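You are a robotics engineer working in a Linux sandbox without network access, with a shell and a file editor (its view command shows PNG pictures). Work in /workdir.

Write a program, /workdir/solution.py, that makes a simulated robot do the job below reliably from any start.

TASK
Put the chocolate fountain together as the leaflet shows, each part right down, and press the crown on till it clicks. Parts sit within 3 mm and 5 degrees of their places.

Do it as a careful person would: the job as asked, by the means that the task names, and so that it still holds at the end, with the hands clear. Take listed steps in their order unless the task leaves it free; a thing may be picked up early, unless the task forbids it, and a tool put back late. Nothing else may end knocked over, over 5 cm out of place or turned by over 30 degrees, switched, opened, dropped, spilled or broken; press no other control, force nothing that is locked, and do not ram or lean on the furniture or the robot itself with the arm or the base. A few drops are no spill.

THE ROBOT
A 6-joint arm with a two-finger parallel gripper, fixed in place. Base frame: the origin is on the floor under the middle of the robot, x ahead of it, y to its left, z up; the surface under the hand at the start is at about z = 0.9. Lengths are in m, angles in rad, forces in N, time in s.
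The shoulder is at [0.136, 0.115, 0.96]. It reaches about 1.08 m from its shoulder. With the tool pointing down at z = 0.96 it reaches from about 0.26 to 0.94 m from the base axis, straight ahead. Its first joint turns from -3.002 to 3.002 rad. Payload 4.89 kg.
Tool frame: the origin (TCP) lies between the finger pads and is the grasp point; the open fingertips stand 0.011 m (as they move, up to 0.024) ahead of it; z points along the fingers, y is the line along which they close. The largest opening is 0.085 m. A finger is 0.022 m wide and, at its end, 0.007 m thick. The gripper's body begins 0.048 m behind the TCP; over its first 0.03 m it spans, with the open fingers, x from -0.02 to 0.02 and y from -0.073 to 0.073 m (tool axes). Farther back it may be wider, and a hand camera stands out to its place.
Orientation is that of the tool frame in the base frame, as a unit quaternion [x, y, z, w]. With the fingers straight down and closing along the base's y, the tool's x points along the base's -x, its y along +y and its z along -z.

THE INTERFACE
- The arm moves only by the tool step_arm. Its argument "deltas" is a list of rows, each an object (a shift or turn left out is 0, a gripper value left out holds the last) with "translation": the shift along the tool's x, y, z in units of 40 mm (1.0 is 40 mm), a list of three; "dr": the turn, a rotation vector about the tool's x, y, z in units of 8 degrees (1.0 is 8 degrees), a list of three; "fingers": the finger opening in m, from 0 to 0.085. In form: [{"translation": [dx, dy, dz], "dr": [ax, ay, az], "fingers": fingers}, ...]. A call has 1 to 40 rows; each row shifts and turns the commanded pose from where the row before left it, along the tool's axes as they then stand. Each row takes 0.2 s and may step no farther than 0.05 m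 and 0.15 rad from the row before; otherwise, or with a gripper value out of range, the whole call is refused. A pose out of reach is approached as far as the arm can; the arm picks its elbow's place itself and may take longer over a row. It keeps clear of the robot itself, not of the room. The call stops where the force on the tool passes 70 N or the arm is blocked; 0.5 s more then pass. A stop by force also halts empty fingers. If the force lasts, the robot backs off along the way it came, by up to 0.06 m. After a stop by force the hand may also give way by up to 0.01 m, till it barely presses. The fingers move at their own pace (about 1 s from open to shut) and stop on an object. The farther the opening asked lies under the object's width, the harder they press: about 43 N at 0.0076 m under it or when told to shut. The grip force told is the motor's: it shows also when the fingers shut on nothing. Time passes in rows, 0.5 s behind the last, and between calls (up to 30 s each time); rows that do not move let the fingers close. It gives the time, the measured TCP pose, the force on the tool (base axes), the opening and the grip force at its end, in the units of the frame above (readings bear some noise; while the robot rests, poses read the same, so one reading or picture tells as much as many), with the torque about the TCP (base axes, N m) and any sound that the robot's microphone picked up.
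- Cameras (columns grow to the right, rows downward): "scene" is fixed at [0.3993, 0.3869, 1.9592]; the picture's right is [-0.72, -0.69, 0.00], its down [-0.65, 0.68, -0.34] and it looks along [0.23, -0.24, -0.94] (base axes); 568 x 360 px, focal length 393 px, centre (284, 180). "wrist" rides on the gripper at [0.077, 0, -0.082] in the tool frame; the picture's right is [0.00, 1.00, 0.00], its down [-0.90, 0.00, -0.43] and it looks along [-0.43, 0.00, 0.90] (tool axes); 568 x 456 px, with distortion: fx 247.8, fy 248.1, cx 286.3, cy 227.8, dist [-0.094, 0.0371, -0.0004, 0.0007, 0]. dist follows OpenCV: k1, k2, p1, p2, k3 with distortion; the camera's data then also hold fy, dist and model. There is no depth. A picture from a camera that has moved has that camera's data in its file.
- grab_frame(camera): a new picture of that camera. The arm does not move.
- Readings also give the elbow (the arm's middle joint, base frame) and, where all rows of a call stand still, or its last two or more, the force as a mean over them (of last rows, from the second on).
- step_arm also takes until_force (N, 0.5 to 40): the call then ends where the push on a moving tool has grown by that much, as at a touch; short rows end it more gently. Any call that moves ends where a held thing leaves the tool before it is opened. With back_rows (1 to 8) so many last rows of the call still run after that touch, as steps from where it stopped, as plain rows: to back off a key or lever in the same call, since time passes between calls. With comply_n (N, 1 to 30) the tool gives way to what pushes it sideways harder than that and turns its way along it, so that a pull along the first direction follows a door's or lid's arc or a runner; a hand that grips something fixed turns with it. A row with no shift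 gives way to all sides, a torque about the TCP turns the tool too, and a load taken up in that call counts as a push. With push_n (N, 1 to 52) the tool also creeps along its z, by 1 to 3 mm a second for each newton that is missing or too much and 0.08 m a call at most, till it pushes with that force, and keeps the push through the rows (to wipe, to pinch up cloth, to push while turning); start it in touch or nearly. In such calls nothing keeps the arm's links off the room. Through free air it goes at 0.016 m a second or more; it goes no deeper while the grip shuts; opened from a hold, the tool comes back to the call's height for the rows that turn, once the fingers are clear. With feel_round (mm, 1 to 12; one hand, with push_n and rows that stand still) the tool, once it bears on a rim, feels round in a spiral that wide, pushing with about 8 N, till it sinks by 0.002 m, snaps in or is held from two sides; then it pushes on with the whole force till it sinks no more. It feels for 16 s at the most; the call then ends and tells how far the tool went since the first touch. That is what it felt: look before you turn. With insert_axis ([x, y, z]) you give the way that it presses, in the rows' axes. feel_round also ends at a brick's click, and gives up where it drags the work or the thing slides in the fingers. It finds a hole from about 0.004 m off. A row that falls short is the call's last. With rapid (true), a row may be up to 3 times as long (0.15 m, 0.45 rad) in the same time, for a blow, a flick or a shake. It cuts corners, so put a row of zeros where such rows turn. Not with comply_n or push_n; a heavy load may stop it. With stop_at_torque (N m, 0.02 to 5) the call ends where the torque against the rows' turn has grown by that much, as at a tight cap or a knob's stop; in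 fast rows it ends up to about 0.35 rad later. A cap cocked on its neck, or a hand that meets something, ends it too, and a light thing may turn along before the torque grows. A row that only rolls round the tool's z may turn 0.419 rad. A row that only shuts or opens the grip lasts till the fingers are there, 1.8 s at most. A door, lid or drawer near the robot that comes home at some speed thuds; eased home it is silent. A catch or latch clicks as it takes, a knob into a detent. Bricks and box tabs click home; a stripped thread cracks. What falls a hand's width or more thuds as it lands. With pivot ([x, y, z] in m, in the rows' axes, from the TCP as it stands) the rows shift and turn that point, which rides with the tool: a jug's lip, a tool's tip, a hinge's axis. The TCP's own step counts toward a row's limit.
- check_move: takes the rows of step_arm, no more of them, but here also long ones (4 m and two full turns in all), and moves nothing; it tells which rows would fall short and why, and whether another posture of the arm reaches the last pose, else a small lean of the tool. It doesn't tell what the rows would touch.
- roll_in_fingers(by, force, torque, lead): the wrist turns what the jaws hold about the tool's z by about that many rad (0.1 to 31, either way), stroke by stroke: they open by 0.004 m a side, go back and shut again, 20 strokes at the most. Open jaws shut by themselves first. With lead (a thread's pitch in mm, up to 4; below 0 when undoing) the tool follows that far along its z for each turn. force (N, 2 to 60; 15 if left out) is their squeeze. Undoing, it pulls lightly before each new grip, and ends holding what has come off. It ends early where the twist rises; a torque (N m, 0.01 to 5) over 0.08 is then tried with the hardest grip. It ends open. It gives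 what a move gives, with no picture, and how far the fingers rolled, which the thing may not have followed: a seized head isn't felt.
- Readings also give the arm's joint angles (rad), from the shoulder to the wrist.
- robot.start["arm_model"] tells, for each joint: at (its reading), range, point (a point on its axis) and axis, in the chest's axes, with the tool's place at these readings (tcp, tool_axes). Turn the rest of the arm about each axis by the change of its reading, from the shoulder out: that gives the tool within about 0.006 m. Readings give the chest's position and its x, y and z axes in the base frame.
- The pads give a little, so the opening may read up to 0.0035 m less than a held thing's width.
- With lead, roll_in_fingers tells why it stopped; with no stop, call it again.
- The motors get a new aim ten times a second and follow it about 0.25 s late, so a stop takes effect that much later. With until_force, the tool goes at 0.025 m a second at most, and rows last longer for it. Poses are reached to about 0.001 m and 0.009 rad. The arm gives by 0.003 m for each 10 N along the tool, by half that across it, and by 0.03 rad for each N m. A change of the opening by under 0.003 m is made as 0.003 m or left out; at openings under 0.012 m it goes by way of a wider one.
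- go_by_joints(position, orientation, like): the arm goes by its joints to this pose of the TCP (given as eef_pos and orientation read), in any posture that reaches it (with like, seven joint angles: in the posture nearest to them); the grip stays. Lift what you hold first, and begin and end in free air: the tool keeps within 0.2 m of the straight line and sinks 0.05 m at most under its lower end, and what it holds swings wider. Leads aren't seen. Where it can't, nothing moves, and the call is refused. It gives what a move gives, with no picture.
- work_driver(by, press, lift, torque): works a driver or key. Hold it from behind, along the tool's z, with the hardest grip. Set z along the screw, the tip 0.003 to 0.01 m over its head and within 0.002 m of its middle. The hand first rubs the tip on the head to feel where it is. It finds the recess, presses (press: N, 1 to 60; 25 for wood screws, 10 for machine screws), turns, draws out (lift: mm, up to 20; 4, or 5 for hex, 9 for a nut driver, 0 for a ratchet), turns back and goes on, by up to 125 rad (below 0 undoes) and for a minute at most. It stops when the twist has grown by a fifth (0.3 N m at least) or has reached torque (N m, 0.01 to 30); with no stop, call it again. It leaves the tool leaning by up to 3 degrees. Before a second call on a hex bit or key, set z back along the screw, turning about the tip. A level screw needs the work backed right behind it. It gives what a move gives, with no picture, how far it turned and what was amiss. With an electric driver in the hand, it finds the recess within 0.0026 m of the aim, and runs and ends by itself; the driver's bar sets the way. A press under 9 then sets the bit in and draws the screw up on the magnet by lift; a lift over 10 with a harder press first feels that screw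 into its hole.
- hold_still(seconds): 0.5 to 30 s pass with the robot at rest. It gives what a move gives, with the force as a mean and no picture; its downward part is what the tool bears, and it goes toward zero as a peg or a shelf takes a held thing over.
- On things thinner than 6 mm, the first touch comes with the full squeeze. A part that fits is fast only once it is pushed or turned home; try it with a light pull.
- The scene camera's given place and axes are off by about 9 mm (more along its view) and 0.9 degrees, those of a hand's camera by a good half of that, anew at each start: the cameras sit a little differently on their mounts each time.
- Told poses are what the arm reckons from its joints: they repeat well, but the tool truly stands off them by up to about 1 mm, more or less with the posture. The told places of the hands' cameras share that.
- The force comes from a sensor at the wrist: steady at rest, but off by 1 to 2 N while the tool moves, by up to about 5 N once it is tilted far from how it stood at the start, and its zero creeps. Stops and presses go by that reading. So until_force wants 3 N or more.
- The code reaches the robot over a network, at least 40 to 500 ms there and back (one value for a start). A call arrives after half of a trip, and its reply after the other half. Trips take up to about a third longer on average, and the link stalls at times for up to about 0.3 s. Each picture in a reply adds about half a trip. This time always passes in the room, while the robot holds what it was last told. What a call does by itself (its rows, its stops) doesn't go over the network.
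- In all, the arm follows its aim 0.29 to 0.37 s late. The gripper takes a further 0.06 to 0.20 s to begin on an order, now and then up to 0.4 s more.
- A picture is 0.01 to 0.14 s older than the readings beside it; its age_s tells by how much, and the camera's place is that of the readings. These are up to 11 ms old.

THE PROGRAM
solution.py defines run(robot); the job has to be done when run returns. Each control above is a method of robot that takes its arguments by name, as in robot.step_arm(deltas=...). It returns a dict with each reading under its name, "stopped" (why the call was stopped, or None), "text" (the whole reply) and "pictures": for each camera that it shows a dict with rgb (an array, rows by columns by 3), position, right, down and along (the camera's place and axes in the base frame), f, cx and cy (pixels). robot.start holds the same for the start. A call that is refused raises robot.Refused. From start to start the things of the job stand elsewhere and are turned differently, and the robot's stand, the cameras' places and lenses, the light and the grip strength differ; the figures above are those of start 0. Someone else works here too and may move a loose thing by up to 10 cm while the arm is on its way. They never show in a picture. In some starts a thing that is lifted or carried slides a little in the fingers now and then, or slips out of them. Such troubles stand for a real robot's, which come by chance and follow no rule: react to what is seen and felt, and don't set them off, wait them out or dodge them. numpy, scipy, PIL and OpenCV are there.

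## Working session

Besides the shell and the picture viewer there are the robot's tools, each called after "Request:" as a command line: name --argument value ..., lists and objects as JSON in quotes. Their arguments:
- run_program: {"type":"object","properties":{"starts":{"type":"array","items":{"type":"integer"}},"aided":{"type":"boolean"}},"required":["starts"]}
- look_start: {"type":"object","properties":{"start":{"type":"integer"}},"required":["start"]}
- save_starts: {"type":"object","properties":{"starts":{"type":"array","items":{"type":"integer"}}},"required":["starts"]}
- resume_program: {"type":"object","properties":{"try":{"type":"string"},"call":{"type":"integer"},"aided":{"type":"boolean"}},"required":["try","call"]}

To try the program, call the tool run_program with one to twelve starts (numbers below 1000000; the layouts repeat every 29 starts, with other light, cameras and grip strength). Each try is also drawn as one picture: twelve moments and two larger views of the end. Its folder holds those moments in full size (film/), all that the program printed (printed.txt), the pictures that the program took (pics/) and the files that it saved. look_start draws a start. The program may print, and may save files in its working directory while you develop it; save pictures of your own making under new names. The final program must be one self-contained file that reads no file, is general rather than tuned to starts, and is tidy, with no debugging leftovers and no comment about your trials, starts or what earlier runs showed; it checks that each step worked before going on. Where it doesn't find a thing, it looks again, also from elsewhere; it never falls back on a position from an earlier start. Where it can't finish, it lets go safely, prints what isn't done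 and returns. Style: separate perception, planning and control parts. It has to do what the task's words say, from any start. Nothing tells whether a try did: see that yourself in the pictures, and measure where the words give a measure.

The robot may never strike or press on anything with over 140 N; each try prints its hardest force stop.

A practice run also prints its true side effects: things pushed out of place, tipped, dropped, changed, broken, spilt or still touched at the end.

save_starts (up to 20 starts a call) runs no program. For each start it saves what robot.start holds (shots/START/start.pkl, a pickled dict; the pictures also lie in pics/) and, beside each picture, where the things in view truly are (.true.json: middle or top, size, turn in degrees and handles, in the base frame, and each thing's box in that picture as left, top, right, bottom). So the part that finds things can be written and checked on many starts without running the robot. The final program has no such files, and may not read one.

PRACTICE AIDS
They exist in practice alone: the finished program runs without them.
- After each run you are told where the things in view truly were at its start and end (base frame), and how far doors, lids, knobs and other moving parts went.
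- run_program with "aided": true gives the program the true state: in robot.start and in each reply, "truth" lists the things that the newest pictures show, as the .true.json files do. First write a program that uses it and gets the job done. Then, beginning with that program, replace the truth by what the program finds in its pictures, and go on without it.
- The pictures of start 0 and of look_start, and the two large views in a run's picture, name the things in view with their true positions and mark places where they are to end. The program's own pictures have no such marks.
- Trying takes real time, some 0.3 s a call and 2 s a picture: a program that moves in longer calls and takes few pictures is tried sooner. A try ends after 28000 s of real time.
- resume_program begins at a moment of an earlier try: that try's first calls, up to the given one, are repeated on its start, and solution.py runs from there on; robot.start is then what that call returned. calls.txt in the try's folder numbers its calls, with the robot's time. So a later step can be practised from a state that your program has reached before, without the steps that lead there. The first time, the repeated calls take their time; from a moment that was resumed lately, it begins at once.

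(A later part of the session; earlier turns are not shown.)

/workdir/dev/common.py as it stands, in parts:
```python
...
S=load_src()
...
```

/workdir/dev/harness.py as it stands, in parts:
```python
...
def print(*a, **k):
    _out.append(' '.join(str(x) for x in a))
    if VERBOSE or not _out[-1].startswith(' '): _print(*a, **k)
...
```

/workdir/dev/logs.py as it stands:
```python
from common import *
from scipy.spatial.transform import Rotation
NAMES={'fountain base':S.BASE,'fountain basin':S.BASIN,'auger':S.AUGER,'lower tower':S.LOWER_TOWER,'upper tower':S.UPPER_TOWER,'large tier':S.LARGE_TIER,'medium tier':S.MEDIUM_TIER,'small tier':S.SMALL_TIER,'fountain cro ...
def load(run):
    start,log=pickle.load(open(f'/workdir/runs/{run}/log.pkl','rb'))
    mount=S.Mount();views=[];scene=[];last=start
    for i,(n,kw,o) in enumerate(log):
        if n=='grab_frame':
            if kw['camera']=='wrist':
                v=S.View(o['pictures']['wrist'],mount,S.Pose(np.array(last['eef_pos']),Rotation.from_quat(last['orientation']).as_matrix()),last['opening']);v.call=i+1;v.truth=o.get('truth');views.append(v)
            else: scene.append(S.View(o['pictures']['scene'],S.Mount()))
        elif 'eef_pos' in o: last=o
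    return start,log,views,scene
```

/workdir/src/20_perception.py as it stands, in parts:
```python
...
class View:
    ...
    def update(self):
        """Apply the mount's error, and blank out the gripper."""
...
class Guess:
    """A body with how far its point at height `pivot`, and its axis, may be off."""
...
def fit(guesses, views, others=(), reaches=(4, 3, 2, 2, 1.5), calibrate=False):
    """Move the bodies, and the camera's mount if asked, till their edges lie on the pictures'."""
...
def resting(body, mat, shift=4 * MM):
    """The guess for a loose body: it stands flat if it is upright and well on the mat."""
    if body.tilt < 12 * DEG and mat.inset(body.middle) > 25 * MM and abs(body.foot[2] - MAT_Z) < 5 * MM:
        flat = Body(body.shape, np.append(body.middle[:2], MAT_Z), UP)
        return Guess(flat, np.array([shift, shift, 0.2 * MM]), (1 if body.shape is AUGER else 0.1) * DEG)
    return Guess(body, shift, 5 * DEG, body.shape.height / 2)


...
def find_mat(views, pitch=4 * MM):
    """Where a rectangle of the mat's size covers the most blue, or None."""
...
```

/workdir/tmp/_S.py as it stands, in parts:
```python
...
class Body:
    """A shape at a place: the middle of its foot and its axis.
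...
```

```bash
cd /workdir/dev; cat > t8.py <<'E'
from logs import *
start,log,views,scene=load('010_start4')
for i,(n,kw,o) in enumerate(log[:36]):
    tr={t['name']:t for t in o.get('truth') or []}
    if n=='grab_frame': print(i+1,[(k[-6:],t['centre'],t['tilt']) for k,t in tr.items() if k in('fountain basin','fountain base','blue draining board','auger')])
    elif i>16: print(i+1,o['clock'],o['eef_pos'],o['contact_force'])
E
python3 t8.py; cat > t10.py <<'E'
from logs import *
for run in ['010_start10','010_start3']:
  start,log,views,scene=load(run)
  T={NAMES[t['name']]:t for t in start['truth'] if t['name'] in NAMES}
  known=[S.Body(sh,np.array(t['centre'])-[0,0,sh.height/2],S.UP) for sh,t in T.items() if t['tilt']==0]
  K=[1e3,1e3,1e3,57.3,57.3,57.3]
  known=S.fit([S.Guess(b,.4e-3,.2*S.DEG) for b in known],views[:8],reaches=(12,10,8,8,6,6,4,4,3,2,2,1.5),calibrate=True)
  mat=S.find_mat(views[:3])
  known=S.fit([S.resting(b,mat) for b in known],views[:8],calibrate=True);print(run,views[0].mount.error*K)
  for v in views: v.update()
  k2=S.fit([S.resting(b,mat) for b in known],views[:10],calibrate=True);print('+hover',views[0].mount.error*K)
  k2=S.fit([S.Guess(b) for b in known],views[:10],calibrate=True);print('free',views[0].mount.error*K,[round(b.foot[2]*1e3-908,1) for b in k2])
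  k2=S.fit([S.Guess(b) for b in known[:1]],views[:8],calibrate=True);print('base only',views[0].mount.error*K,[round(b.foot[2]*1e3-908,1) for b in k2])
E
python3 t10.py
```

```text
1 [('n base', [0.713, 0.249, 0.958], 0), (' basin', [0.731, 0.628, 0.925], 0), ('auger', [0.829, 0.1, 0.984], 0)]
3 [('n base', [0.713, 0.249, 0.958], 0), (' basin', [0.731, 0.628, 0.925], 0), ('auger', [0.829, 0.1, 0.984], 0)]
5 [('n base', [0.713, 0.249, 0.958], 0), (' basin', [0.731, 0.628, 0.925], 0), ('auger', [0.829, 0.1, 0.984], 0), (' board', [0.758, 0.25, 0.912], 0)]
7 [('n base', [0.713, 0.249, 0.958], 0), (' basin', [0.731, 0.628, 0.925], 0), ('auger', [0.829, 0.1, 0.984], 0)]
9 [('n base', [0.713, 0.249, 0.958], 0), (' basin', [0.731, 0.628, 0.925], 0), ('auger', [0.829, 0.1, 0.984], 0), (' board', [0.758, 0.25, 0.912], 0)]
11 [('n base', [0.713, 0.249, 0.958], 0), (' basin', [0.731, 0.628, 0.925], 0), ('auger', [0.829, 0.1, 0.984], 0), (' board', [0.758, 0.25, 0.912], 0)]
13 [('n base', [0.713, 0.249, 0.958], 0), (' basin', [0.731, 0.628, 0.925], 0), ('auger', [0.829, 0.1, 0.984], 0), (' board', [0.758, 0.25, 0.912], 0)]
16 [('n base', [0.713, 0.249, 0.958], 0), (' basin', [0.731, 0.628, 0.925], 0), ('auger', [0.829, 0.1, 0.984], 0), (' board', [0.758, 0.25, 0.912], 0)]
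18 38.1 [0.6445, 0.128, 1.1009] [0.8, 0.8, -0.2]
19 [('n base', [0.713, 0.249, 0.958], 0), (' basin', [0.731, 0.628, 0.925], 0), ('auger', [0.829, 0.1, 0.984], 0), (' board', [0.758, 0.25, 0.912], 0)]
20 57.6 [0.7066, 0.6028, 1.1222] [1.3, 0.5, -0.3]
21 58.6 [0.7049, 0.6041, 1.1192] [-0.1, 0.9, 0.2]
22 [('n base', [0.713, 0.249, 0.958], 0), (' basin', [0.731, 0.628, 0.925], 0), ('auger', [0.829, 0.1, 0.984], 0), (' board', [0.758, 0.25, 0.912], 0)]
23 60.4 [0.7051, 0.604, 1.1197] [0.3, 0.9, 0.1]
24 65.8 [0.7264, 0.631, 0.9919] [0.6, 0.7, 0.4]
25 66.8 [0.7268, 0.63, 0.993] [0.3, 0.6, 0.6]
26 [('n base', [0.713, 0.249, 0.958], 0), (' basin', [0.731, 0.628, 0.925], 0), ('auger', [0.829, 0.1, 0.984], 0), (' board', [0.758, 0.25, 0.912], 0)]
27 68.1 [0.7259, 0.6298, 0.9875] [-0.2, 1.3, 0.4]
28 70.9 [0.7251, 0.6295, 0.937] [-0.2, 1.3, 0.5]
29 72.4 [0.7243, 0.6303, 0.9368] [-3.2, 1.1, 4.1]
30 74.0 [0.7258, 0.6297, 0.9667] [-0.2, 0.8, -1.4]
31 [('n base', [0.713, 0.248, 0.958], 0), (' basin', [0.731, 0.628, 0.956], 1), ('auger', [0.829, 0.097, 0.984], 0), (' board', [0.758, 0.247, 0.912], 0)]
32 78.6 [0.7086, 0.2534, 1.05] [0.4, 0.1, -0.5]
33 79.7 [0.7096, 0.2535, 1.0501] [-0.6, 0.0, -0.4]
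34 [('n base', [0.713, 0.248, 0.958], 0), (' basin', [0.713, 0.25, 1.039], 0), ('auger', [0.829, 0.097, 0.984], 0), (' board', [0.758, 0.247, 0.912], 0)]
35 81.3 [0.71, 0.2523, 1.0484] [-0.2, 0.3, -0.3]
36 83.1 [0.7105, 0.2534, 1.0245] [-1.2, -0.2, -0.4]
010_start10 [ 4.36 -1.56 -4.12  0.32  0.04 -0.13]
+hover [ 4.16 -2.01 -3.99  0.27  0.06 -0.15]
free [ 4.32 -2.2  -3.69  0.27  0.06 -0.19] [np.float64(-0.3), np.float64(-1.1), np.float64(-0.3), np.float64(-0.5), np.float64(-0.5), np.float64(-0.4), np.float64(-1.0), np.float64(-0.8)]
base only [ 4.43 -1.01 -4.28  0.42  0.03 -0.25] [np.float64(0.2)]
010_start3 [2.52 5.84 9.01 0.27 0.44 0.06]
+hover [2.48 5.2  8.75 0.18 0.46 0.05]
free [2.66 5.03 9.16 0.18 0.44 0.04] [np.float64(-0.6), np.float64(-0.8), np.float64(-0.6), np.float64(-1.1), np.float64(-0.0), np.float64(-0.9), np.float64(-0.3), np.float64(-1.5), np.float64(-0.1)]
base only [2.48 5.59 8.76 0.23 0.48 0.03] [np.float64(-0.3)]
```

```bash
cd /workdir && ls && wc -l src/*.py && cat build.sh && cat src/10_models.py
```

```text
build.sh
dev
lib0.py
pics
runs
shots
solution.py
src
start0
tmp
  264 src/10_models.py
  413 src/20_perception.py
  367 src/30_planning.py
   91 src/40_control.py
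  273 src/50_task.py
 1408 total
#!/bin/bash
cd /workdir
if [ "$1" = final ]; then cat src/*.py | grep -v '# dbg$' > solution.py; else cat src/*.py dev/harness.py $1 > solution.py; fi
python3 -m py_compile solution.py && rm -rf __pycache__
"""Assemble the chocolate fountain as its leaflet shows.

Every part is a body of revolution.  Its outline is fitted to the edges in the wrist
camera's pictures, grips and paths are planned against a model of the arm, and each
part is lowered onto its place by sight and by feel.  Lengths are in m unless told.
"""
from dataclasses import dataclass, field, replace
from itertools import product

import cv2
import numpy as np
from scipy import ndimage
from scipy.spatial.transform import Rotation

MM = 1e-3
DEG = np.pi / 180
UP = np.array([0.0, 0.0, 1.0])
COUNTER_Z = 0.9
MAT_Z = COUNTER_Z + 8 * MM


class Trouble(Exception):
    """A step did not go as planned."""


# ======================================================================== geometry

def norm(v):
    return np.linalg.norm(v, axis=-1)


def unit(v):
    return v / np.maximum(norm(v), 1e-12)[..., None]


def turn(rotvec):
    return Rotation.from_rotvec(rotvec).as_matrix()


def rotvec_of(matrix):
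    return Rotation.from_matrix(matrix).as_rotvec()


def angle_between(a, b):
    return np.arctan2(norm(np.cross(a, b)), np.dot(a, b))


def shortest_turn(a, b):
    """The smallest rotation that takes direction a to direction b."""
    across = np.cross(a, b)
    if norm(across) < 1e-9:
        across = np.cross(a, np.eye(3)[np.argmin(np.abs(a))])
    return turn(unit(across) * angle_between(a, b))


def heading(azimuth):
    return np.array([np.cos(azimuth), np.sin(azimuth), 0.0])


def across(vector, axis):
    """The part of a vector that lies across an axis."""
    return vector - np.dot(vector, axis) * axis


@dataclass(frozen=True)
class Pose:
    """A place p and axes R (as columns)."""
    p: np.ndarray
    R: np.ndarray

    def shifted(self, by):
        return Pose(self.p + by, self.R)


def tool_axes(azimuth, lean):
    """Fingers down with the camera facing `azimuth`, then leant that way by `lean`.

    A negative lean brings the camera over the grasp point, a positive one lowers it.
    """
    return turn(azimuth * UP) @ turn([0, -lean, 0]) @ np.diag([-1.0, 1.0, -1.0])


# ======================================================================== the parts

class Shape:
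    """A body of revolution: a closed profile of (radius, height[, mark]) in mm.

    Corners and flanks show in a picture where they form an outline.  Marks: 'c' is a
    crease that shows from any side, 'x' a corner and 'f' a flank that is of no use.
    """

    def __init__(self, name, profile, rests=(0,)):
        self.name = name
        self.corners = np.array([p[:2] for p in profile], float) * MM
        self.marks = [p[2] if len(p) > 2 else "" for p in profile]
        self.runs = np.roll(self.corners, -1, axis=0) - self.corners
        self.normals = unit(self.runs)[:, ::-1] * [1, -1]
        self.radius, self.height = self.corners.max(axis=0)
        self.rests = [tilt * DEG for tilt in rests]
        solid = np.zeros((800, 440), np.uint8)
        cv2.fillPoly(solid, [np.int32((self.corners / MM + [0, 110]) * 16)], 1, shift=3)
        self._distance = ((ndimage.distance_transform_edt(1 - solid)
                           - ndimage.distance_transform_edt(solid)) * 0.5 * MM)

    def distance(self, radius, height):
        """How far points lie from the surface; far points read too near."""
        row = np.clip(np.rint((height / MM + 110) * 2), 0, 799).astype(int)
        col = np.clip(np.rint(radius / MM * 2), 0, 439).astype(int)
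        return self._distance[row, col]

    def depth_under_middle(self, tilt):
        """How far the lowest point lies under the middle, at a tilt."""
        radius, height = self.corners.T
        return np.max(radius * np.sin(tilt) - (height - self.height / 2) * np.cos(tilt))

    def hides(self, points, eye):
        """Which points (own axes) this shape hides from the eye."""
        length = norm(eye - points)[:, None]
        ray = (eye - points) / length
        rise = np.where(np.abs(self.runs[:, 1]) < 1e-6, 1e-6, self.runs[:, 1])
        slope = self.runs[:, 0] / rise
        above = points[:, 2:] - self.corners[:, 1]
        r0, r1 = self.corners[:, 0] + slope * above, slope * ray[:, 2:]
        a = (ray[:, :2] ** 2).sum(1, keepdims=True) - r1 ** 2
        b = (ray[:, :2] * points[:, :2]).sum(1, keepdims=True) - r0 * r1
        c = (points[:, :2] ** 2).sum(1, keepdims=True) - r0 ** 2
        meets = b * b > a * c
        root = np.sqrt(np.maximum(b * b - a * c, 0))
        hidden = np.zeros(len(points), bool)
        for sign in (-1, 1):
            t = (-b + sign * root) / np.where(np.abs(a) < 1e-12, 1e-12, a)
            share = (above + t * ray[:, 2:]) / rise
            hidden |= (meets & (t > 0.8 * MM) & (t < length) & (share >= 0) & (share <= 1)).any(1)
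        return hidden

    def edges(self, eye, spacing):
        """Points on the edges that the eye sees and their tangents, in own axes."""
        far, bearing = np.hypot(eye[0], eye[1]), np.arctan2(eye[1], eye[0])
        found = []
        for i, ((radius, height), mark) in enumerate(zip(self.corners, self.marks)):
            before, after = self.normals[i - 1], self.normals[i]
            if radius > 0 and "x" not in mark:
                t = np.linspace(0, 2 * np.pi, max(12, int(2 * np.pi * radius / spacing)), False)
                faces = [n[0] * (far * np.cos(t) - radius) + n[1] * (eye[2] - height) > 0
                         for n in (before, after)]
                convex = before[0] * after[1] > before[1] * after[0]
                t = t[(faces[0] != faces[1]) & convex | faces[0] & faces[1] & ("c" in mark)]
                out = np.stack([np.cos(t + bearing), np.sin(t + bearing), 0 * t], 1)
                normal = unit(before + after)
                found.append((out * radius + height * UP, out[:, [1, 0, 2]] * [-1, 1, 0],
                              out * normal[0] + normal[1] * UP))
            run = self.runs[i]
            if norm(run) > 2.5 * MM and after[0] > 1e-3 and "f" not in mark:
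                cosine = (radius * after[0] - after[1] * (eye[2] - height)) / (after[0] * far + 1e-12)
                if abs(cosine) < 1:
                    count = max(1, int(norm(run) / spacing))
                    along = self.corners[i] + (np.arange(count)[:, None] + 0.5) / count * run
                    for side in (-1, 1):
                        plane = np.array([heading(bearing + side * np.arccos(cosine)), UP])
                        found.append((along @ plane, np.tile(unit(run) @ plane, (count, 1)),
                                      np.tile(after @ plane, (count, 1))))
        points, tangents, normals = (np.concatenate(x) for x in zip(*found))
        seen = ~self.hides(points + normals * 0.1 * MM, eye)
        return points[seen], tangents[seen]


def tier_shape(name, radius, height, bore):
    """A dome under a collar that is 12 mm long and 3 mm thick."""
    collar, dome = bore + 3, height - 11
    arc = [(collar + (radius - collar) * np.cos(t), dome * np.sin(t))
           for t in np.array([12, 30, 50, 70]) * DEG]
    return Shape(name, [(radius - 2, 0, "x"), (radius, 0, "c"), *arc, (collar, dome, "c"),
                        (collar, height - 1.2), (collar - 1.2, height, "x"),
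                        (bore, height, "c"), (bore, dome - 1)], rests=(0, 10, 180))


BASE = Shape("base", [
    (0, 0), (67, 0), (70, 5), (69.3, 16), (65, 38), (58, 66), (54, 70, "c"), (16, 70, "c"),
    (16, 79.5), (13.7, 82), (3.3, 82, "x"), (3.3, 99.7), (2, 101), (0, 101)])
BASIN = Shape("basin", [
    (16.5, 0), (64.5, 0), (87, 32.6), (87, 35, "c"), (84, 35, "x"), (62, 3, "x"), (19.5, 3, "c"),
    (19.5, 16.6), (18.3, 18, "x"), (16.5, 18, "c")], rests=(0, 8))
AUGER = Shape("auger", [
    (0, 0), (8.5, 0), (8.5, 22), (4, 27, "xf"), (4, 28, "xf"), (9.7, 28, "xf"), (9.7, 135, "x"),
    (4, 135, "x"), (4, 152, "c"), (0, 152)], rests=(0, 90))
LOWER_TOWER = Shape("lower tower", [
    (20, 0), (23, 0), (23, 52.6, "x"), (26, 52.6), (26, 55, "c"), (23, 55, "x"), (23, 88.6),
    (21.8, 90, "x"), (20, 90, "c")], rests=(0, 90, 180))
UPPER_TOWER = Shape("upper tower", [
    (12.5, 0), (18.3, 0), (19.5, 1.2), (19.5, 14, "x"), (23, 14, "c"), (23, 22, "c"), (19, 22, "x"),
    (19, 60.8), (17.8, 62, "x"), (16, 62, "x"), (16, 96.8), (14.8, 98, "x"), (12.5, 98, "c")],
    rests=(0, 95, 180))
LARGE_TIER = tier_shape("large tier", 64, 35, 23.5)
MEDIUM_TIER = tier_shape("medium tier", 52, 32, 19.5)
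SMALL_TIER = tier_shape("small tier", 40, 29, 16.5)
CROWN = Shape("crown", [
    (16.5, 0), (19.3, 0), (19.3, 11, "x"), (26, 22, "c"), (23, 22, "c"), (12.5, 13, "c"),
    (12.5, 10), (16.5, 10, "x")], rests=(0, 20, 180, 74))
SHAPES = (BASE, BASIN, LARGE_TIER, MEDIUM_TIER, SMALL_TIER, LOWER_TOWER, UPPER_TOWER, CROWN, AUGER)


@dataclass(frozen=True)
class Body:
    """A shape at a place: the middle of its foot and its axis.

    These are in the base frame, or in the tool's frame for a body that is held.
    """
    shape: Shape
    foot: np.ndarray
    axis: np.ndarray
    held: bool = False

    def at(self, height):
        return self.foot + height * self.axis

    @property
    def middle(self):
        return self.at(self.shape.height / 2)

    @property
    def top(self):
        return self.at(self.shape.height)

    @property
    def tilt(self):
        return angle_between(self.axis, UP)

    def shifted(self, by):
        return replace(self, foot=self.foot + by)

    def in_room(self, tool):
        if not self.held:
            return self
        return Body(self.shape, tool.p + tool.R @ self.foot, tool.R @ self.axis)

    def in_hand(self, tool):
        return Body(self.shape, (self.foot - tool.p) @ tool.R, self.axis @ tool.R, held=True)

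    def distance(self, points):
        offset = points - self.foot
        height = offset @ self.axis
        radius = np.sqrt(np.maximum((offset ** 2).sum(-1) - height ** 2, 0))
        return self.shape.distance(radius, height)


# ======================================================================== the hand

def fingertip(opening):
    """How far the fingertips stand ahead of the TCP; they advance as they close."""
    link = 57 * MM
    return 11 * MM + link * (np.sqrt(1 - (opening / 2 / link - 0.103) ** 2) - 0.767)


def hand_prisms(opening):
    """Convex blocks that cover the gripper: (half width in x, outline in y and z), in mm."""
    y, z = opening / 2 / MM, fingertip(opening) / MM
    blocks = [(11, [(y, z), (y + 7.5, z), (y + 7.5, z - 38), (y, z - 38)]),
              (9, [(y + 7, z - 4), (y + 13, z - 6), (y + 17, z - 40), (y + 7, z - 40)]),
              (15, [(y + 3, z - 38), (y + 27, z - 35), (y + 34, z - 46), (y + 3, z - 50)]),
              (20, [(y + 1, z - 46), (y + 30, z - 46), (70, -66), (6, -80)]),
              (22, [(0, -48), (38, -48), (38, -80), (0, -80)]),
              (38, [(0, -68), (34, -68), (34, -85), (0, -85)])]
    return [np.array([(x, side * a, b) for x in (-half, half) for a, b in outline]) * MM
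            for half, outline in blocks for side in (-1, 1)]
```

```bash
cd /workdir && cat src/20_perception.py
```

```text
# ======================================================================== perception

class Mount:
    """How the wrist camera truly sits: a shift and a turn in its own axes."""

    def __init__(self):
        self.error = np.zeros(6)
        self.spread = np.array([6 * MM] * 3 + [0.7 * DEG] * 3)


class View:
    """A picture with its camera, and the hand as it stood."""

    def __init__(self, picture, mount, tool=None, opening=None):
        self.mount, self.tool = mount, tool
        self.told = Pose(np.array(picture["position"], float), Rotation.from_matrix(
            np.array([picture[k] for k in ("right", "down", "along")]).T).as_matrix())
        self.focal = np.array([picture["f"], picture.get("fy", picture["f"])])
        self.centre = np.array([picture["cx"], picture["cy"]])
        self.lens = picture.get("dist", np.zeros(5))
        self.image = cv2.GaussianBlur(np.float32(picture["rgb"]), (0, 0), 0.6)
        self.opening = opening
        self.update()
        gx, gy = (cv2.Sobel(self.image, cv2.CV_32F, *d, scale=1 / 8) for d in ((1, 0), (0, 1)))
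        xx, yy, xy = ((a * b).mean(2) for a, b in ((gx, gx), (gy, gy), (gx, gy)))
        self.grain = np.sqrt(np.percentile(xx + yy, 25))
        self.sharp = np.dstack([xx - yy, 2 * xy]) / (xx + yy + 4 + 9 * self.grain ** 2)[..., None]
        self.broad = cv2.GaussianBlur(self.sharp, (0, 0), 1.2)
        self.busy = ndimage.maximum_filter(np.sqrt(xx + yy), 15) > 8 + 2 * self.grain
        self.grey = ndimage.maximum_filter(self.image.min(2) > 0.75 * self.image.max(2), 7)
        self.white = cv2.GaussianBlur(self.image.min(2), (0, 0), 1.0)

    def update(self):
        """Apply the mount's error, and blank out the gripper."""
        error = self.mount.error
        self.eye = self.told.p + self.told.R @ error[:3]
        self.axes = self.told.R @ turn(error[3:])
        blocked = np.zeros(self.image.shape[:2], np.uint8)
        if self.tool is not None:
            for prism in hand_prisms(self.opening):
                corners = np.clip(self.project(self.tool.p + prism @ self.tool.R.T), -4000, 4000)
                cv2.fillConvexPoly(blocked, cv2.convexHull(np.int32(np.rint(corners))), 1)
        blocked[[0, -1]] = blocked[:, [0, -1]] = 1
        self.free = cv2.dilate(blocked, np.ones((7, 7), np.uint8)) == 0

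    def project(self, points):
        local = (points - self.eye) @ self.axes
        depth = np.maximum(local[..., 2], 5 * MM)
        x, y = local[..., 0] / depth, local[..., 1] / depth
        k1, k2, p1, p2 = self.lens[:4]
        r2 = np.minimum(x * x + y * y, 3)
        gain = 1 + k1 * r2 + k2 * r2 * r2
        return np.stack([x * gain + 2 * p1 * x * y + p2 * (r2 + 2 * x * x),
                         y * gain + p1 * (r2 + 2 * y * y) + 2 * p2 * x * y], -1) * self.focal + self.centre

    def pixels(self, uv):
        """Row and column indices, kept inside the picture."""
        rows, cols = self.free.shape
        return (np.clip(np.rint(uv[..., 1]), 0, rows - 1).astype(int),
                np.clip(np.rint(uv[..., 0]), 0, cols - 1).astype(int))

    @staticmethod
    def sample(image, uv):
        uv = np.float32(uv)
        return cv2.remap(image, uv[..., 0], uv[..., 1], cv2.INTER_CUBIC, borderMode=cv2.BORDER_REPLICATE)


@dataclass
class Outline:
    """A body's edge points in a view."""
    points: np.ndarray      # base frame
    uv: np.ndarray          # in the picture
    normal: np.ndarray      # across the edge, in the picture
    gain: np.ndarray        # pixels along the normal for a shift of the point


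def outline(view, body, others=(), spacing=3.0, cropped=True):
    """The edge points of a body that a view shows, about `spacing` pixels apart."""
    body = body.in_room(view.tool)
    axes = shortest_turn(UP, body.axis)
    step = spacing * norm(view.eye - body.middle) / view.focal[0]
    points, tangents = body.shape.edges((view.eye - body.foot) @ axes, step)
    points, tangents = body.foot + points @ axes.T, tangents @ axes.T
    uv = view.project(points)
    slope = np.stack([view.project(points + 1e-5 * e) - uv for e in np.eye(3)], -1) / 1e-5
    along = np.einsum("nij,nj->ni", slope, tangents)
    normal = unit(along)[:, ::-1] * [1, -1]
    keep = norm(along) * step > 0.25 * spacing
    if cropped:
        keep &= view.free[view.pixels(uv)]
    for other in others:
        other = other.in_room(view.tool)
        if other.shape is not body.shape and keep.any() and _may_hide(other, body, view.eye):
            axes = shortest_turn(UP, other.axis)
            keep &= ~other.shape.hides((points - other.foot) @ axes, (view.eye - other.foot) @ axes)
    return Outline(points[keep], uv[keep], normal[keep], np.einsum("ni,nij->nj", normal, slope)[keep])


def _may_hide(other, body, eye):
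    sizes = [np.arcsin(min(1.0, np.hypot(b.shape.radius, b.shape.height / 2) / norm(b.middle - eye)))
             for b in (other, body)]
    return angle_between(other.middle - eye, body.middle - eye) < sum(sizes)


def find_edges(view, edge, reach):
    """How far along its normal each point's edge lies, and how much that counts."""
    steps = np.arange(-reach - 4, reach + 4.01, 0.5)
    line = edge.uv[:, None] + steps[:, None] * edge.normal[:, None]
    tangent = edge.normal[:, None, ::-1] * [1, -1]
    profile = sum(view.sample(view.image, line + k * tangent) for k in (-1, 0, 1)) / 3
    slope = profile[:, 2:] - profile[:, :-2]
    strength = norm(slope) / np.sqrt(3)
    crisp = strength - norm(ndimage.uniform_filter1d(slope, 13, axis=1)) / np.sqrt(3)
    strength, crisp = strength[:, 6:-6], crisp[:, 7:-7]
    steps = steps[6:-6]
    left, here, right = strength[:, :-2], strength[:, 1:-1], strength[:, 2:]
    merit = np.where((here >= right) & (here > left),
                     np.sqrt(np.maximum(crisp, 0)) * np.exp(-(steps[2:-2] / reach) ** 2), 0)
    index = np.arange(len(merit)), merit.argmax(1)
    left, here, right = left[index], here[index], right[index]
    offset = steps[2:-2][index[1]] + 0.25 * (left - right) / np.minimum(left - 2 * here + right, -1e-6)
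    weight = np.clip((crisp[index] - 1 - 2 * view.grain) / 12, 0, 1) * (merit[index] > 0)
    return np.where(weight > 0, offset, 0), weight


def _doubled(normal):
    """A direction with its angle doubled, so that its sign does not count."""
    return np.stack([normal[:, 0] ** 2 - normal[:, 1] ** 2, 2 * normal[:, 0] * normal[:, 1]], 1)


def _streak(view, feet, axis):
    """How much whiter than both its sides the middle line of augers is: (sums, counts)."""
    line = feet[:, None] + np.linspace(0.05, 0.95, 20)[:, None] * AUGER.height * axis
    aside = unit(np.cross(line - view.eye, axis)) * 1.5 * AUGER.radius
    middle, left, right = (view.pixels(view.project(line + k * aside)) for k in (0, -1, 1))
    step = view.white[middle] - np.maximum(view.white[left], view.white[right])
    return (np.clip(step / 25, -1, 1) * view.free[middle]).sum(1), view.free[middle].sum(1)


def support(body, views, others=()):
    """How well the pictures bear out a body: about 0 for not at all, up to 1."""
    total, count = 0.0, 0
    for view in views:
        edge = outline(view, body, others)
        if len(edge.uv):
            total += (view.sample(view.sharp, edge.uv[None])[0] * _doubled(edge.normal)).sum()
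            count += len(edge.uv)
        if body.shape is AUGER:
            placed = body.in_room(view.tool)
            sums, counts = _streak(view, placed.foot[None], placed.axis)
            total, count = total + sums[0], count + counts[0]
    return total / (count + 12)


@dataclass
class Guess:
    """A body with how far its point at height `pivot`, and its axis, may be off."""
    body: Body
    shift: object = 5 * MM
    tilt: object = 5 * DEG
    pivot: float = 0.0


def fit(guesses, views, others=(), reaches=(4, 3, 2, 2, 1.5), calibrate=False):
    """Move the bodies, and the camera's mount if asked, till their edges lie on the pictures'."""
    bodies = [guess.body for guess in guesses]
    mount, size = views[0].mount, 5 * len(bodies) + 6
    for reach in reaches:
        normal_matrix, pull = np.zeros((size, size)), np.zeros(size)

        def add(columns, jacobian, wanted, weight):
            normal_matrix[np.ix_(columns, columns)] += jacobian.T @ (jacobian * weight[:, None])
            pull[columns] += jacobian.T @ (weight * wanted)

        mount_columns = np.arange(size - 6, size)
        add(mount_columns, np.eye(6), -mount.error * calibrate,
            1 / (mount.spread * (1 if calibrate else 1e-5)) ** 2)
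        sideways = [shortest_turn(UP, body.axis)[:, :2] for body in bodies]
        for i, (guess, body) in enumerate(zip(guesses, bodies)):
            own = 5 * i + np.arange(5)
            add(own[:3], np.eye(3), guess.body.at(guess.pivot) - body.at(guess.pivot),
                np.ones(3) / np.square(guess.shift))
            add(own[3:], sideways[i], guess.body.axis - body.axis, np.ones(3) / np.square(guess.tilt))
            for view in views:
                edge = outline(view, body, [*bodies, *others])
                if not len(edge.uv):
                    continue
                offset, weight = find_edges(view, edge, reach)
                frame = view.tool.R if body.held else np.eye(3)
                moment = np.cross(edge.points - body.in_room(view.tool).at(guess.pivot), edge.gain)
                jacobian = np.hstack([
                    edge.gain @ frame, moment @ frame @ np.cross(body.axis, sideways[i].T).T,
                    -edge.gain @ view.told.R, -np.cross(edge.points - view.eye, edge.gain) @ view.axes])
                add(np.r_[own, mount_columns], jacobian, offset,
                    weight / (1 + (4 * offset / reach) ** 2) / (0.5 * reach) ** 2)
        step = np.linalg.solve(normal_matrix, pull)
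        for i, (guess, body) in enumerate(zip(guesses, bodies)):
            axis = unit(body.axis + sideways[i] @ step[5 * i + 3:5 * i + 5])
            foot = body.at(guess.pivot) + step[5 * i:5 * i + 3] - guess.pivot * axis
            bodies[i] = replace(body, foot=foot, axis=axis)
        if calibrate:
            mount.error = mount.error + step[-6:]
            for view in views:
                view.update()
    return bodies


def calibrate(base, views):
    """Find the camera's mount from views of the base from many sides; gives the base."""
    mount, best = views[0].mount, (-1.0, None, None)
    for offset in sorted(product((0, -7 * MM, 7 * MM), repeat=3), key=np.count_nonzero):
        mount.error = np.r_[offset, 0, 0, 0]
        for view in views:
            view.update()
        start = Guess(base.shifted(views[0].told.R @ offset), 10 * MM, pivot=BASE.height / 2)
        found, = fit([start], views, reaches=(10, 8, 6, 6, 4, 4, 3, 2, 2, 1.5), calibrate=True)
        best = max(best, (support(found, views), found, mount.error), key=lambda item: item[0])
        if best[0] > 0.8:
            break
    mount.error = best[2]
    for view in views:
        view.update()
    return best[1]


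# ------------------------------------------------------------------------ finding things

SURE, PLAUSIBLE = 0.55, 0.42    # support


@dataclass(frozen=True)
class Mat:
    """The draining mat; its x points away from the robot, across its short side."""
    centre: np.ndarray
    azimuth: float
    half = np.array([0.16, 0.39])

    @property
    def axes(self):
        return turn(self.azimuth * UP)[:2, :2]

    def local(self, points):
        return (points[..., :2] - self.centre) @ self.axes

    def point(self, x, y, z=MAT_Z):
        return np.append(self.centre + self.axes @ [x, y], z)

    def inset(self, points):
        """How far inside the edge points lie."""
        return (self.half - np.abs(self.local(points))).min(-1)


def resting(body, mat, shift=4 * MM):
    """The guess for a loose body: it stands flat if it is upright and well on the mat."""
    if body.tilt < 12 * DEG and mat.inset(body.middle) > 25 * MM and abs(body.foot[2] - MAT_Z) < 5 * MM:
        flat = Body(body.shape, np.append(body.middle[:2], MAT_Z), UP)
        return Guess(flat, np.array([shift, shift, 0.2 * MM]), (1 if body.shape is AUGER else 0.1) * DEG)
    return Guess(body, shift, 5 * DEG, body.shape.height / 2)


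def _plan_grid(z, pitch):
    """Points all over the counter within the arm's reach."""
    x, y = np.meshgrid(np.arange(0.25, 1.15, pitch), np.arange(-0.9, 1.0, pitch), indexing="ij")
    return np.dstack([x, y, np.full_like(x, z)])


def _mean_over(views, points, value):
    """For each point, the mean of value(view, pixels) over the views that show it."""
    total, seen = np.zeros(points.shape[:-1]), np.zeros(points.shape[:-1])
    for view in views:
        index = view.pixels(view.project(points))
        free = view.free[index] & ((points - view.eye) @ view.axes[:, 2] > 0)
        total += free * value(view, index)
        seen += free
    return total / np.maximum(seen, 1)


def _blueness(view, index):
    red, green, blue = np.moveaxis(view.image[index] + 1, -1, 0)
    return np.clip(np.log(blue / red), 0, 0.3) / 0.3 * (green > 1.04 * red) * (blue > 0.95 * green) * (blue > 45)


def _redness(view, index):
    red, green, blue = np.moveaxis(view.image[index] + 1, -1, 0)
    return (red > 1.9 * green) & (blue > 0.62 * green) & (red > 60)


def find_mat(views, pitch=4 * MM):
    """Where a rectangle of the mat's size covers the most blue, or None."""
    grid = _plan_grid(MAT_Z, pitch)
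    blue = np.float32(_mean_over(views, grid, _blueness))
    offsets = np.moveaxis(np.mgrid[-110:111, -110:111], 0, -1) * pitch
    best = (0.25, None)
    for azimuth in np.arange(-15, 15.1, 0.5) * DEG:
        inside = np.float32(np.clip(Mat(np.zeros(2), azimuth).inset(offsets) / pitch + 0.5, 0, 1))
        cover = cv2.filter2D(blue, -1, inside / inside.sum(), borderType=cv2.BORDER_CONSTANT)
        if cover.max() > best[0]:
            best = (cover.max(), Mat(grid[cover > cover.max() - 5e-4][:, :2].mean(0), azimuth))
    return best[1]


def red_spots(views, mat):
    """Places round the largest red patch near the mat, where the base may stand."""
    grid = _plan_grid(MAT_Z + 0.06, 4 * MM)
    near = (mat.inset(grid) > -0.2) & (mat.local(grid)[..., 0] < mat.half[0])
    red = ndimage.gaussian_filter(_mean_over(views, grid, _redness) * near, 9)
    peak = grid[np.unravel_index(np.argmax(red), red.shape)]
    return grid[(norm(grid - peak) < 0.07) & (red.max() > 0.25)][:, :2]


def busy_spots(views, mat, known, margin):
    """Places on and round the mat with edges near them that no known body explains."""
    spots = _plan_grid(MAT_Z + 0.015, 4 * MM).reshape(-1, 3)
    (x, y), (deep, wide) = mat.local(spots).T, mat.half
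    spots = spots[(x > -deep - margin - 0.1) & (x < deep + 0.02) & (np.abs(y) < wide + margin)]
    for body in known:
        if body.tilt < 45 * DEG:
            spots = spots[norm(spots[:, :2] - body.middle[:2]) > min(body.shape.radius, BASE.radius)]
        else:
            spots = spots[body.distance(spots) > 8 * MM]
    return spots[_mean_over(views, spots, lambda view, index: view.busy[index]) > 0.45][:, :2]


def _evidence(view, shape, axis, feet):
    """A quick, coarse support for a shape at many places close together: (sums, counts)."""
    if shape is AUGER:
        return _streak(view, feet, axis)
    sample = Body(shape, feet.mean(0), axis)
    edge = outline(view, sample, spacing=4 + shape.radius / 0.015, cropped=False)
    index = view.pixels(view.project(edge.points + (feet - sample.foot)[:, None]))
    return ((view.broad[index] * _doubled(edge.normal)).sum(-1) * view.free[index]).sum(1), view.free[index].sum(1)


def _scan(shape, axis, spots, views, mat, keep):
    """The best few places for a shape that rests with its axis one way: (score, body)."""
    floor = np.interp(mat.inset(spots), [-0.01, 0.01], [COUNTER_Z, MAT_Z])
    feet = np.c_[spots, floor + shape.depth_under_middle(angle_between(axis, UP))] - axis * shape.height / 2
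    _, tiles = np.unique(np.floor(spots / 0.07) @ [1, 1000], return_inverse=True)
    total, count = np.zeros(len(spots)), np.zeros(len(spots))
    for tile, view in product(range(tiles.max() + 1), views):
        members = np.flatnonzero(tiles == tile)
        if view.free[view.pixels(view.project(feet[members] + axis * shape.height / 2))].any():
            sums, counts = _evidence(view, shape, axis, feet[members])
            total[members] += sums
            count[members] += counts
    score, best = total / (count + 15), []
    for _ in range(keep):
        i = np.argmax(score)
        best.append((score[i], Body(shape, feet[i], axis)))
        score[norm(spots - spots[i]) < 0.015] = -1
    return best


def detect(shape, tilts, spots, views, mat, known):
    """Search the spots for a shape that rests at one of the tilts; gives (support, body)."""
    best = (0.0, None)
    for tilt in tilts:
        ways = max(1, int(np.sin(tilt) * np.pi * max(shape.height, 2 * shape.radius) / (6 * MM)))
        places = spots
        if ways > 1:
            middles = np.c_[spots, np.full(len(spots), MAT_Z + 0.015)]
            places = spots[_mean_over(views, middles, lambda view, index: view.grey[index]) > 0.45]
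        if not len(places):
            continue
        axes = [np.sin(tilt) * heading(2 * np.pi * k / ways) + np.cos(tilt) * UP for k in range(ways)]
        hits = [hit for axis in axes for hit in _scan(shape, axis, places, views, mat, 4 if ways == 1 else 3)]
        for _, body in sorted(hits, key=lambda hit: -hit[0])[:10]:
            body, = fit([Guess(body, 6 * MM, 8 * DEG, shape.height / 2)], views, known, (4, 3, 3, 2, 2, 1.5))
            if abs(body.middle[2] - shape.depth_under_middle(body.tilt) - MAT_Z + 4 * MM) < 12 * MM:
                best = max(best, (support(body, views, known), body), key=lambda hit: hit[0])
        if best[0] > SURE:
            break
    return best


def find_parts(shapes, views, mat, known, margin):
    """The bodies found for some of the shapes: first those that stand, then the rest."""
    found = {}
    for standing, shape in product((True, False), shapes):
        if shape not in found:
            others = [*known, *found.values()]
            score, body = detect(shape, shape.rests[:1] if standing else shape.rests,
                                 busy_spots(views, mat, others, margin), views, mat, others)
            print('     detect', shape.name, standing, round(score, 2))  # dbg
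            if score > (SURE if standing else PLAUSIBLE):
                found[shape] = body
    return found


def find_in_hand(held, pivot, views, others):
    """Where a part is between the pads, in which it may have slid and turned: (support, body)."""
    view, shape = views[-1], held.shape
    side = np.cross([0, 1, 0], held.axis)
    slides = np.array([a * held.axis + b * side for a, b in product(np.arange(-32, 9, 2), np.arange(-9, 10))]) * MM
    points = held.at(pivot) + slides[slides @ held.axis > pivot - shape.height - 8 * MM]
    hits = []
    for tilt in np.arange(-20 * DEG, 20 * DEG, 1.2 * MM / max(pivot, 30 * MM)):
        axis = turn([0, tilt, 0]) @ held.axis
        feet = points - pivot * axis
        sums, counts = _evidence(view, shape, view.tool.R @ axis, view.tool.p + feet @ view.tool.R.T)
        score = sums / (counts + 15)
        hits += [(score[i], Body(shape, feet[i], axis, held=True)) for i in np.argsort(-score)[:2]]
    best = (-1.0, None)
    for body in [held] + [body for _, body in sorted(hits, key=lambda hit: -hit[0])[:10]]:
        guess = Guess(body, np.array([1.5, 0.5, 1.5]) * MM, np.array([1.5, 0.5, 1.5]) * DEG, pivot)
        found, = fit([guess], views, others, (3, 2, 2, 1.5, 1.5))
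        score = support(found, views, others) + 0.04 * (body is held)
        if DEBUG_HAND: print(round(score, 2), (found.middle * 1e3).round(1), round(np.arctan2(found.axis[0], -found.axis[2]) / DEG, 1))  # dbg
        best = max(best, (score, found), key=lambda hit: hit[0])
    return best
DEBUG_HAND = False  # dbg
```

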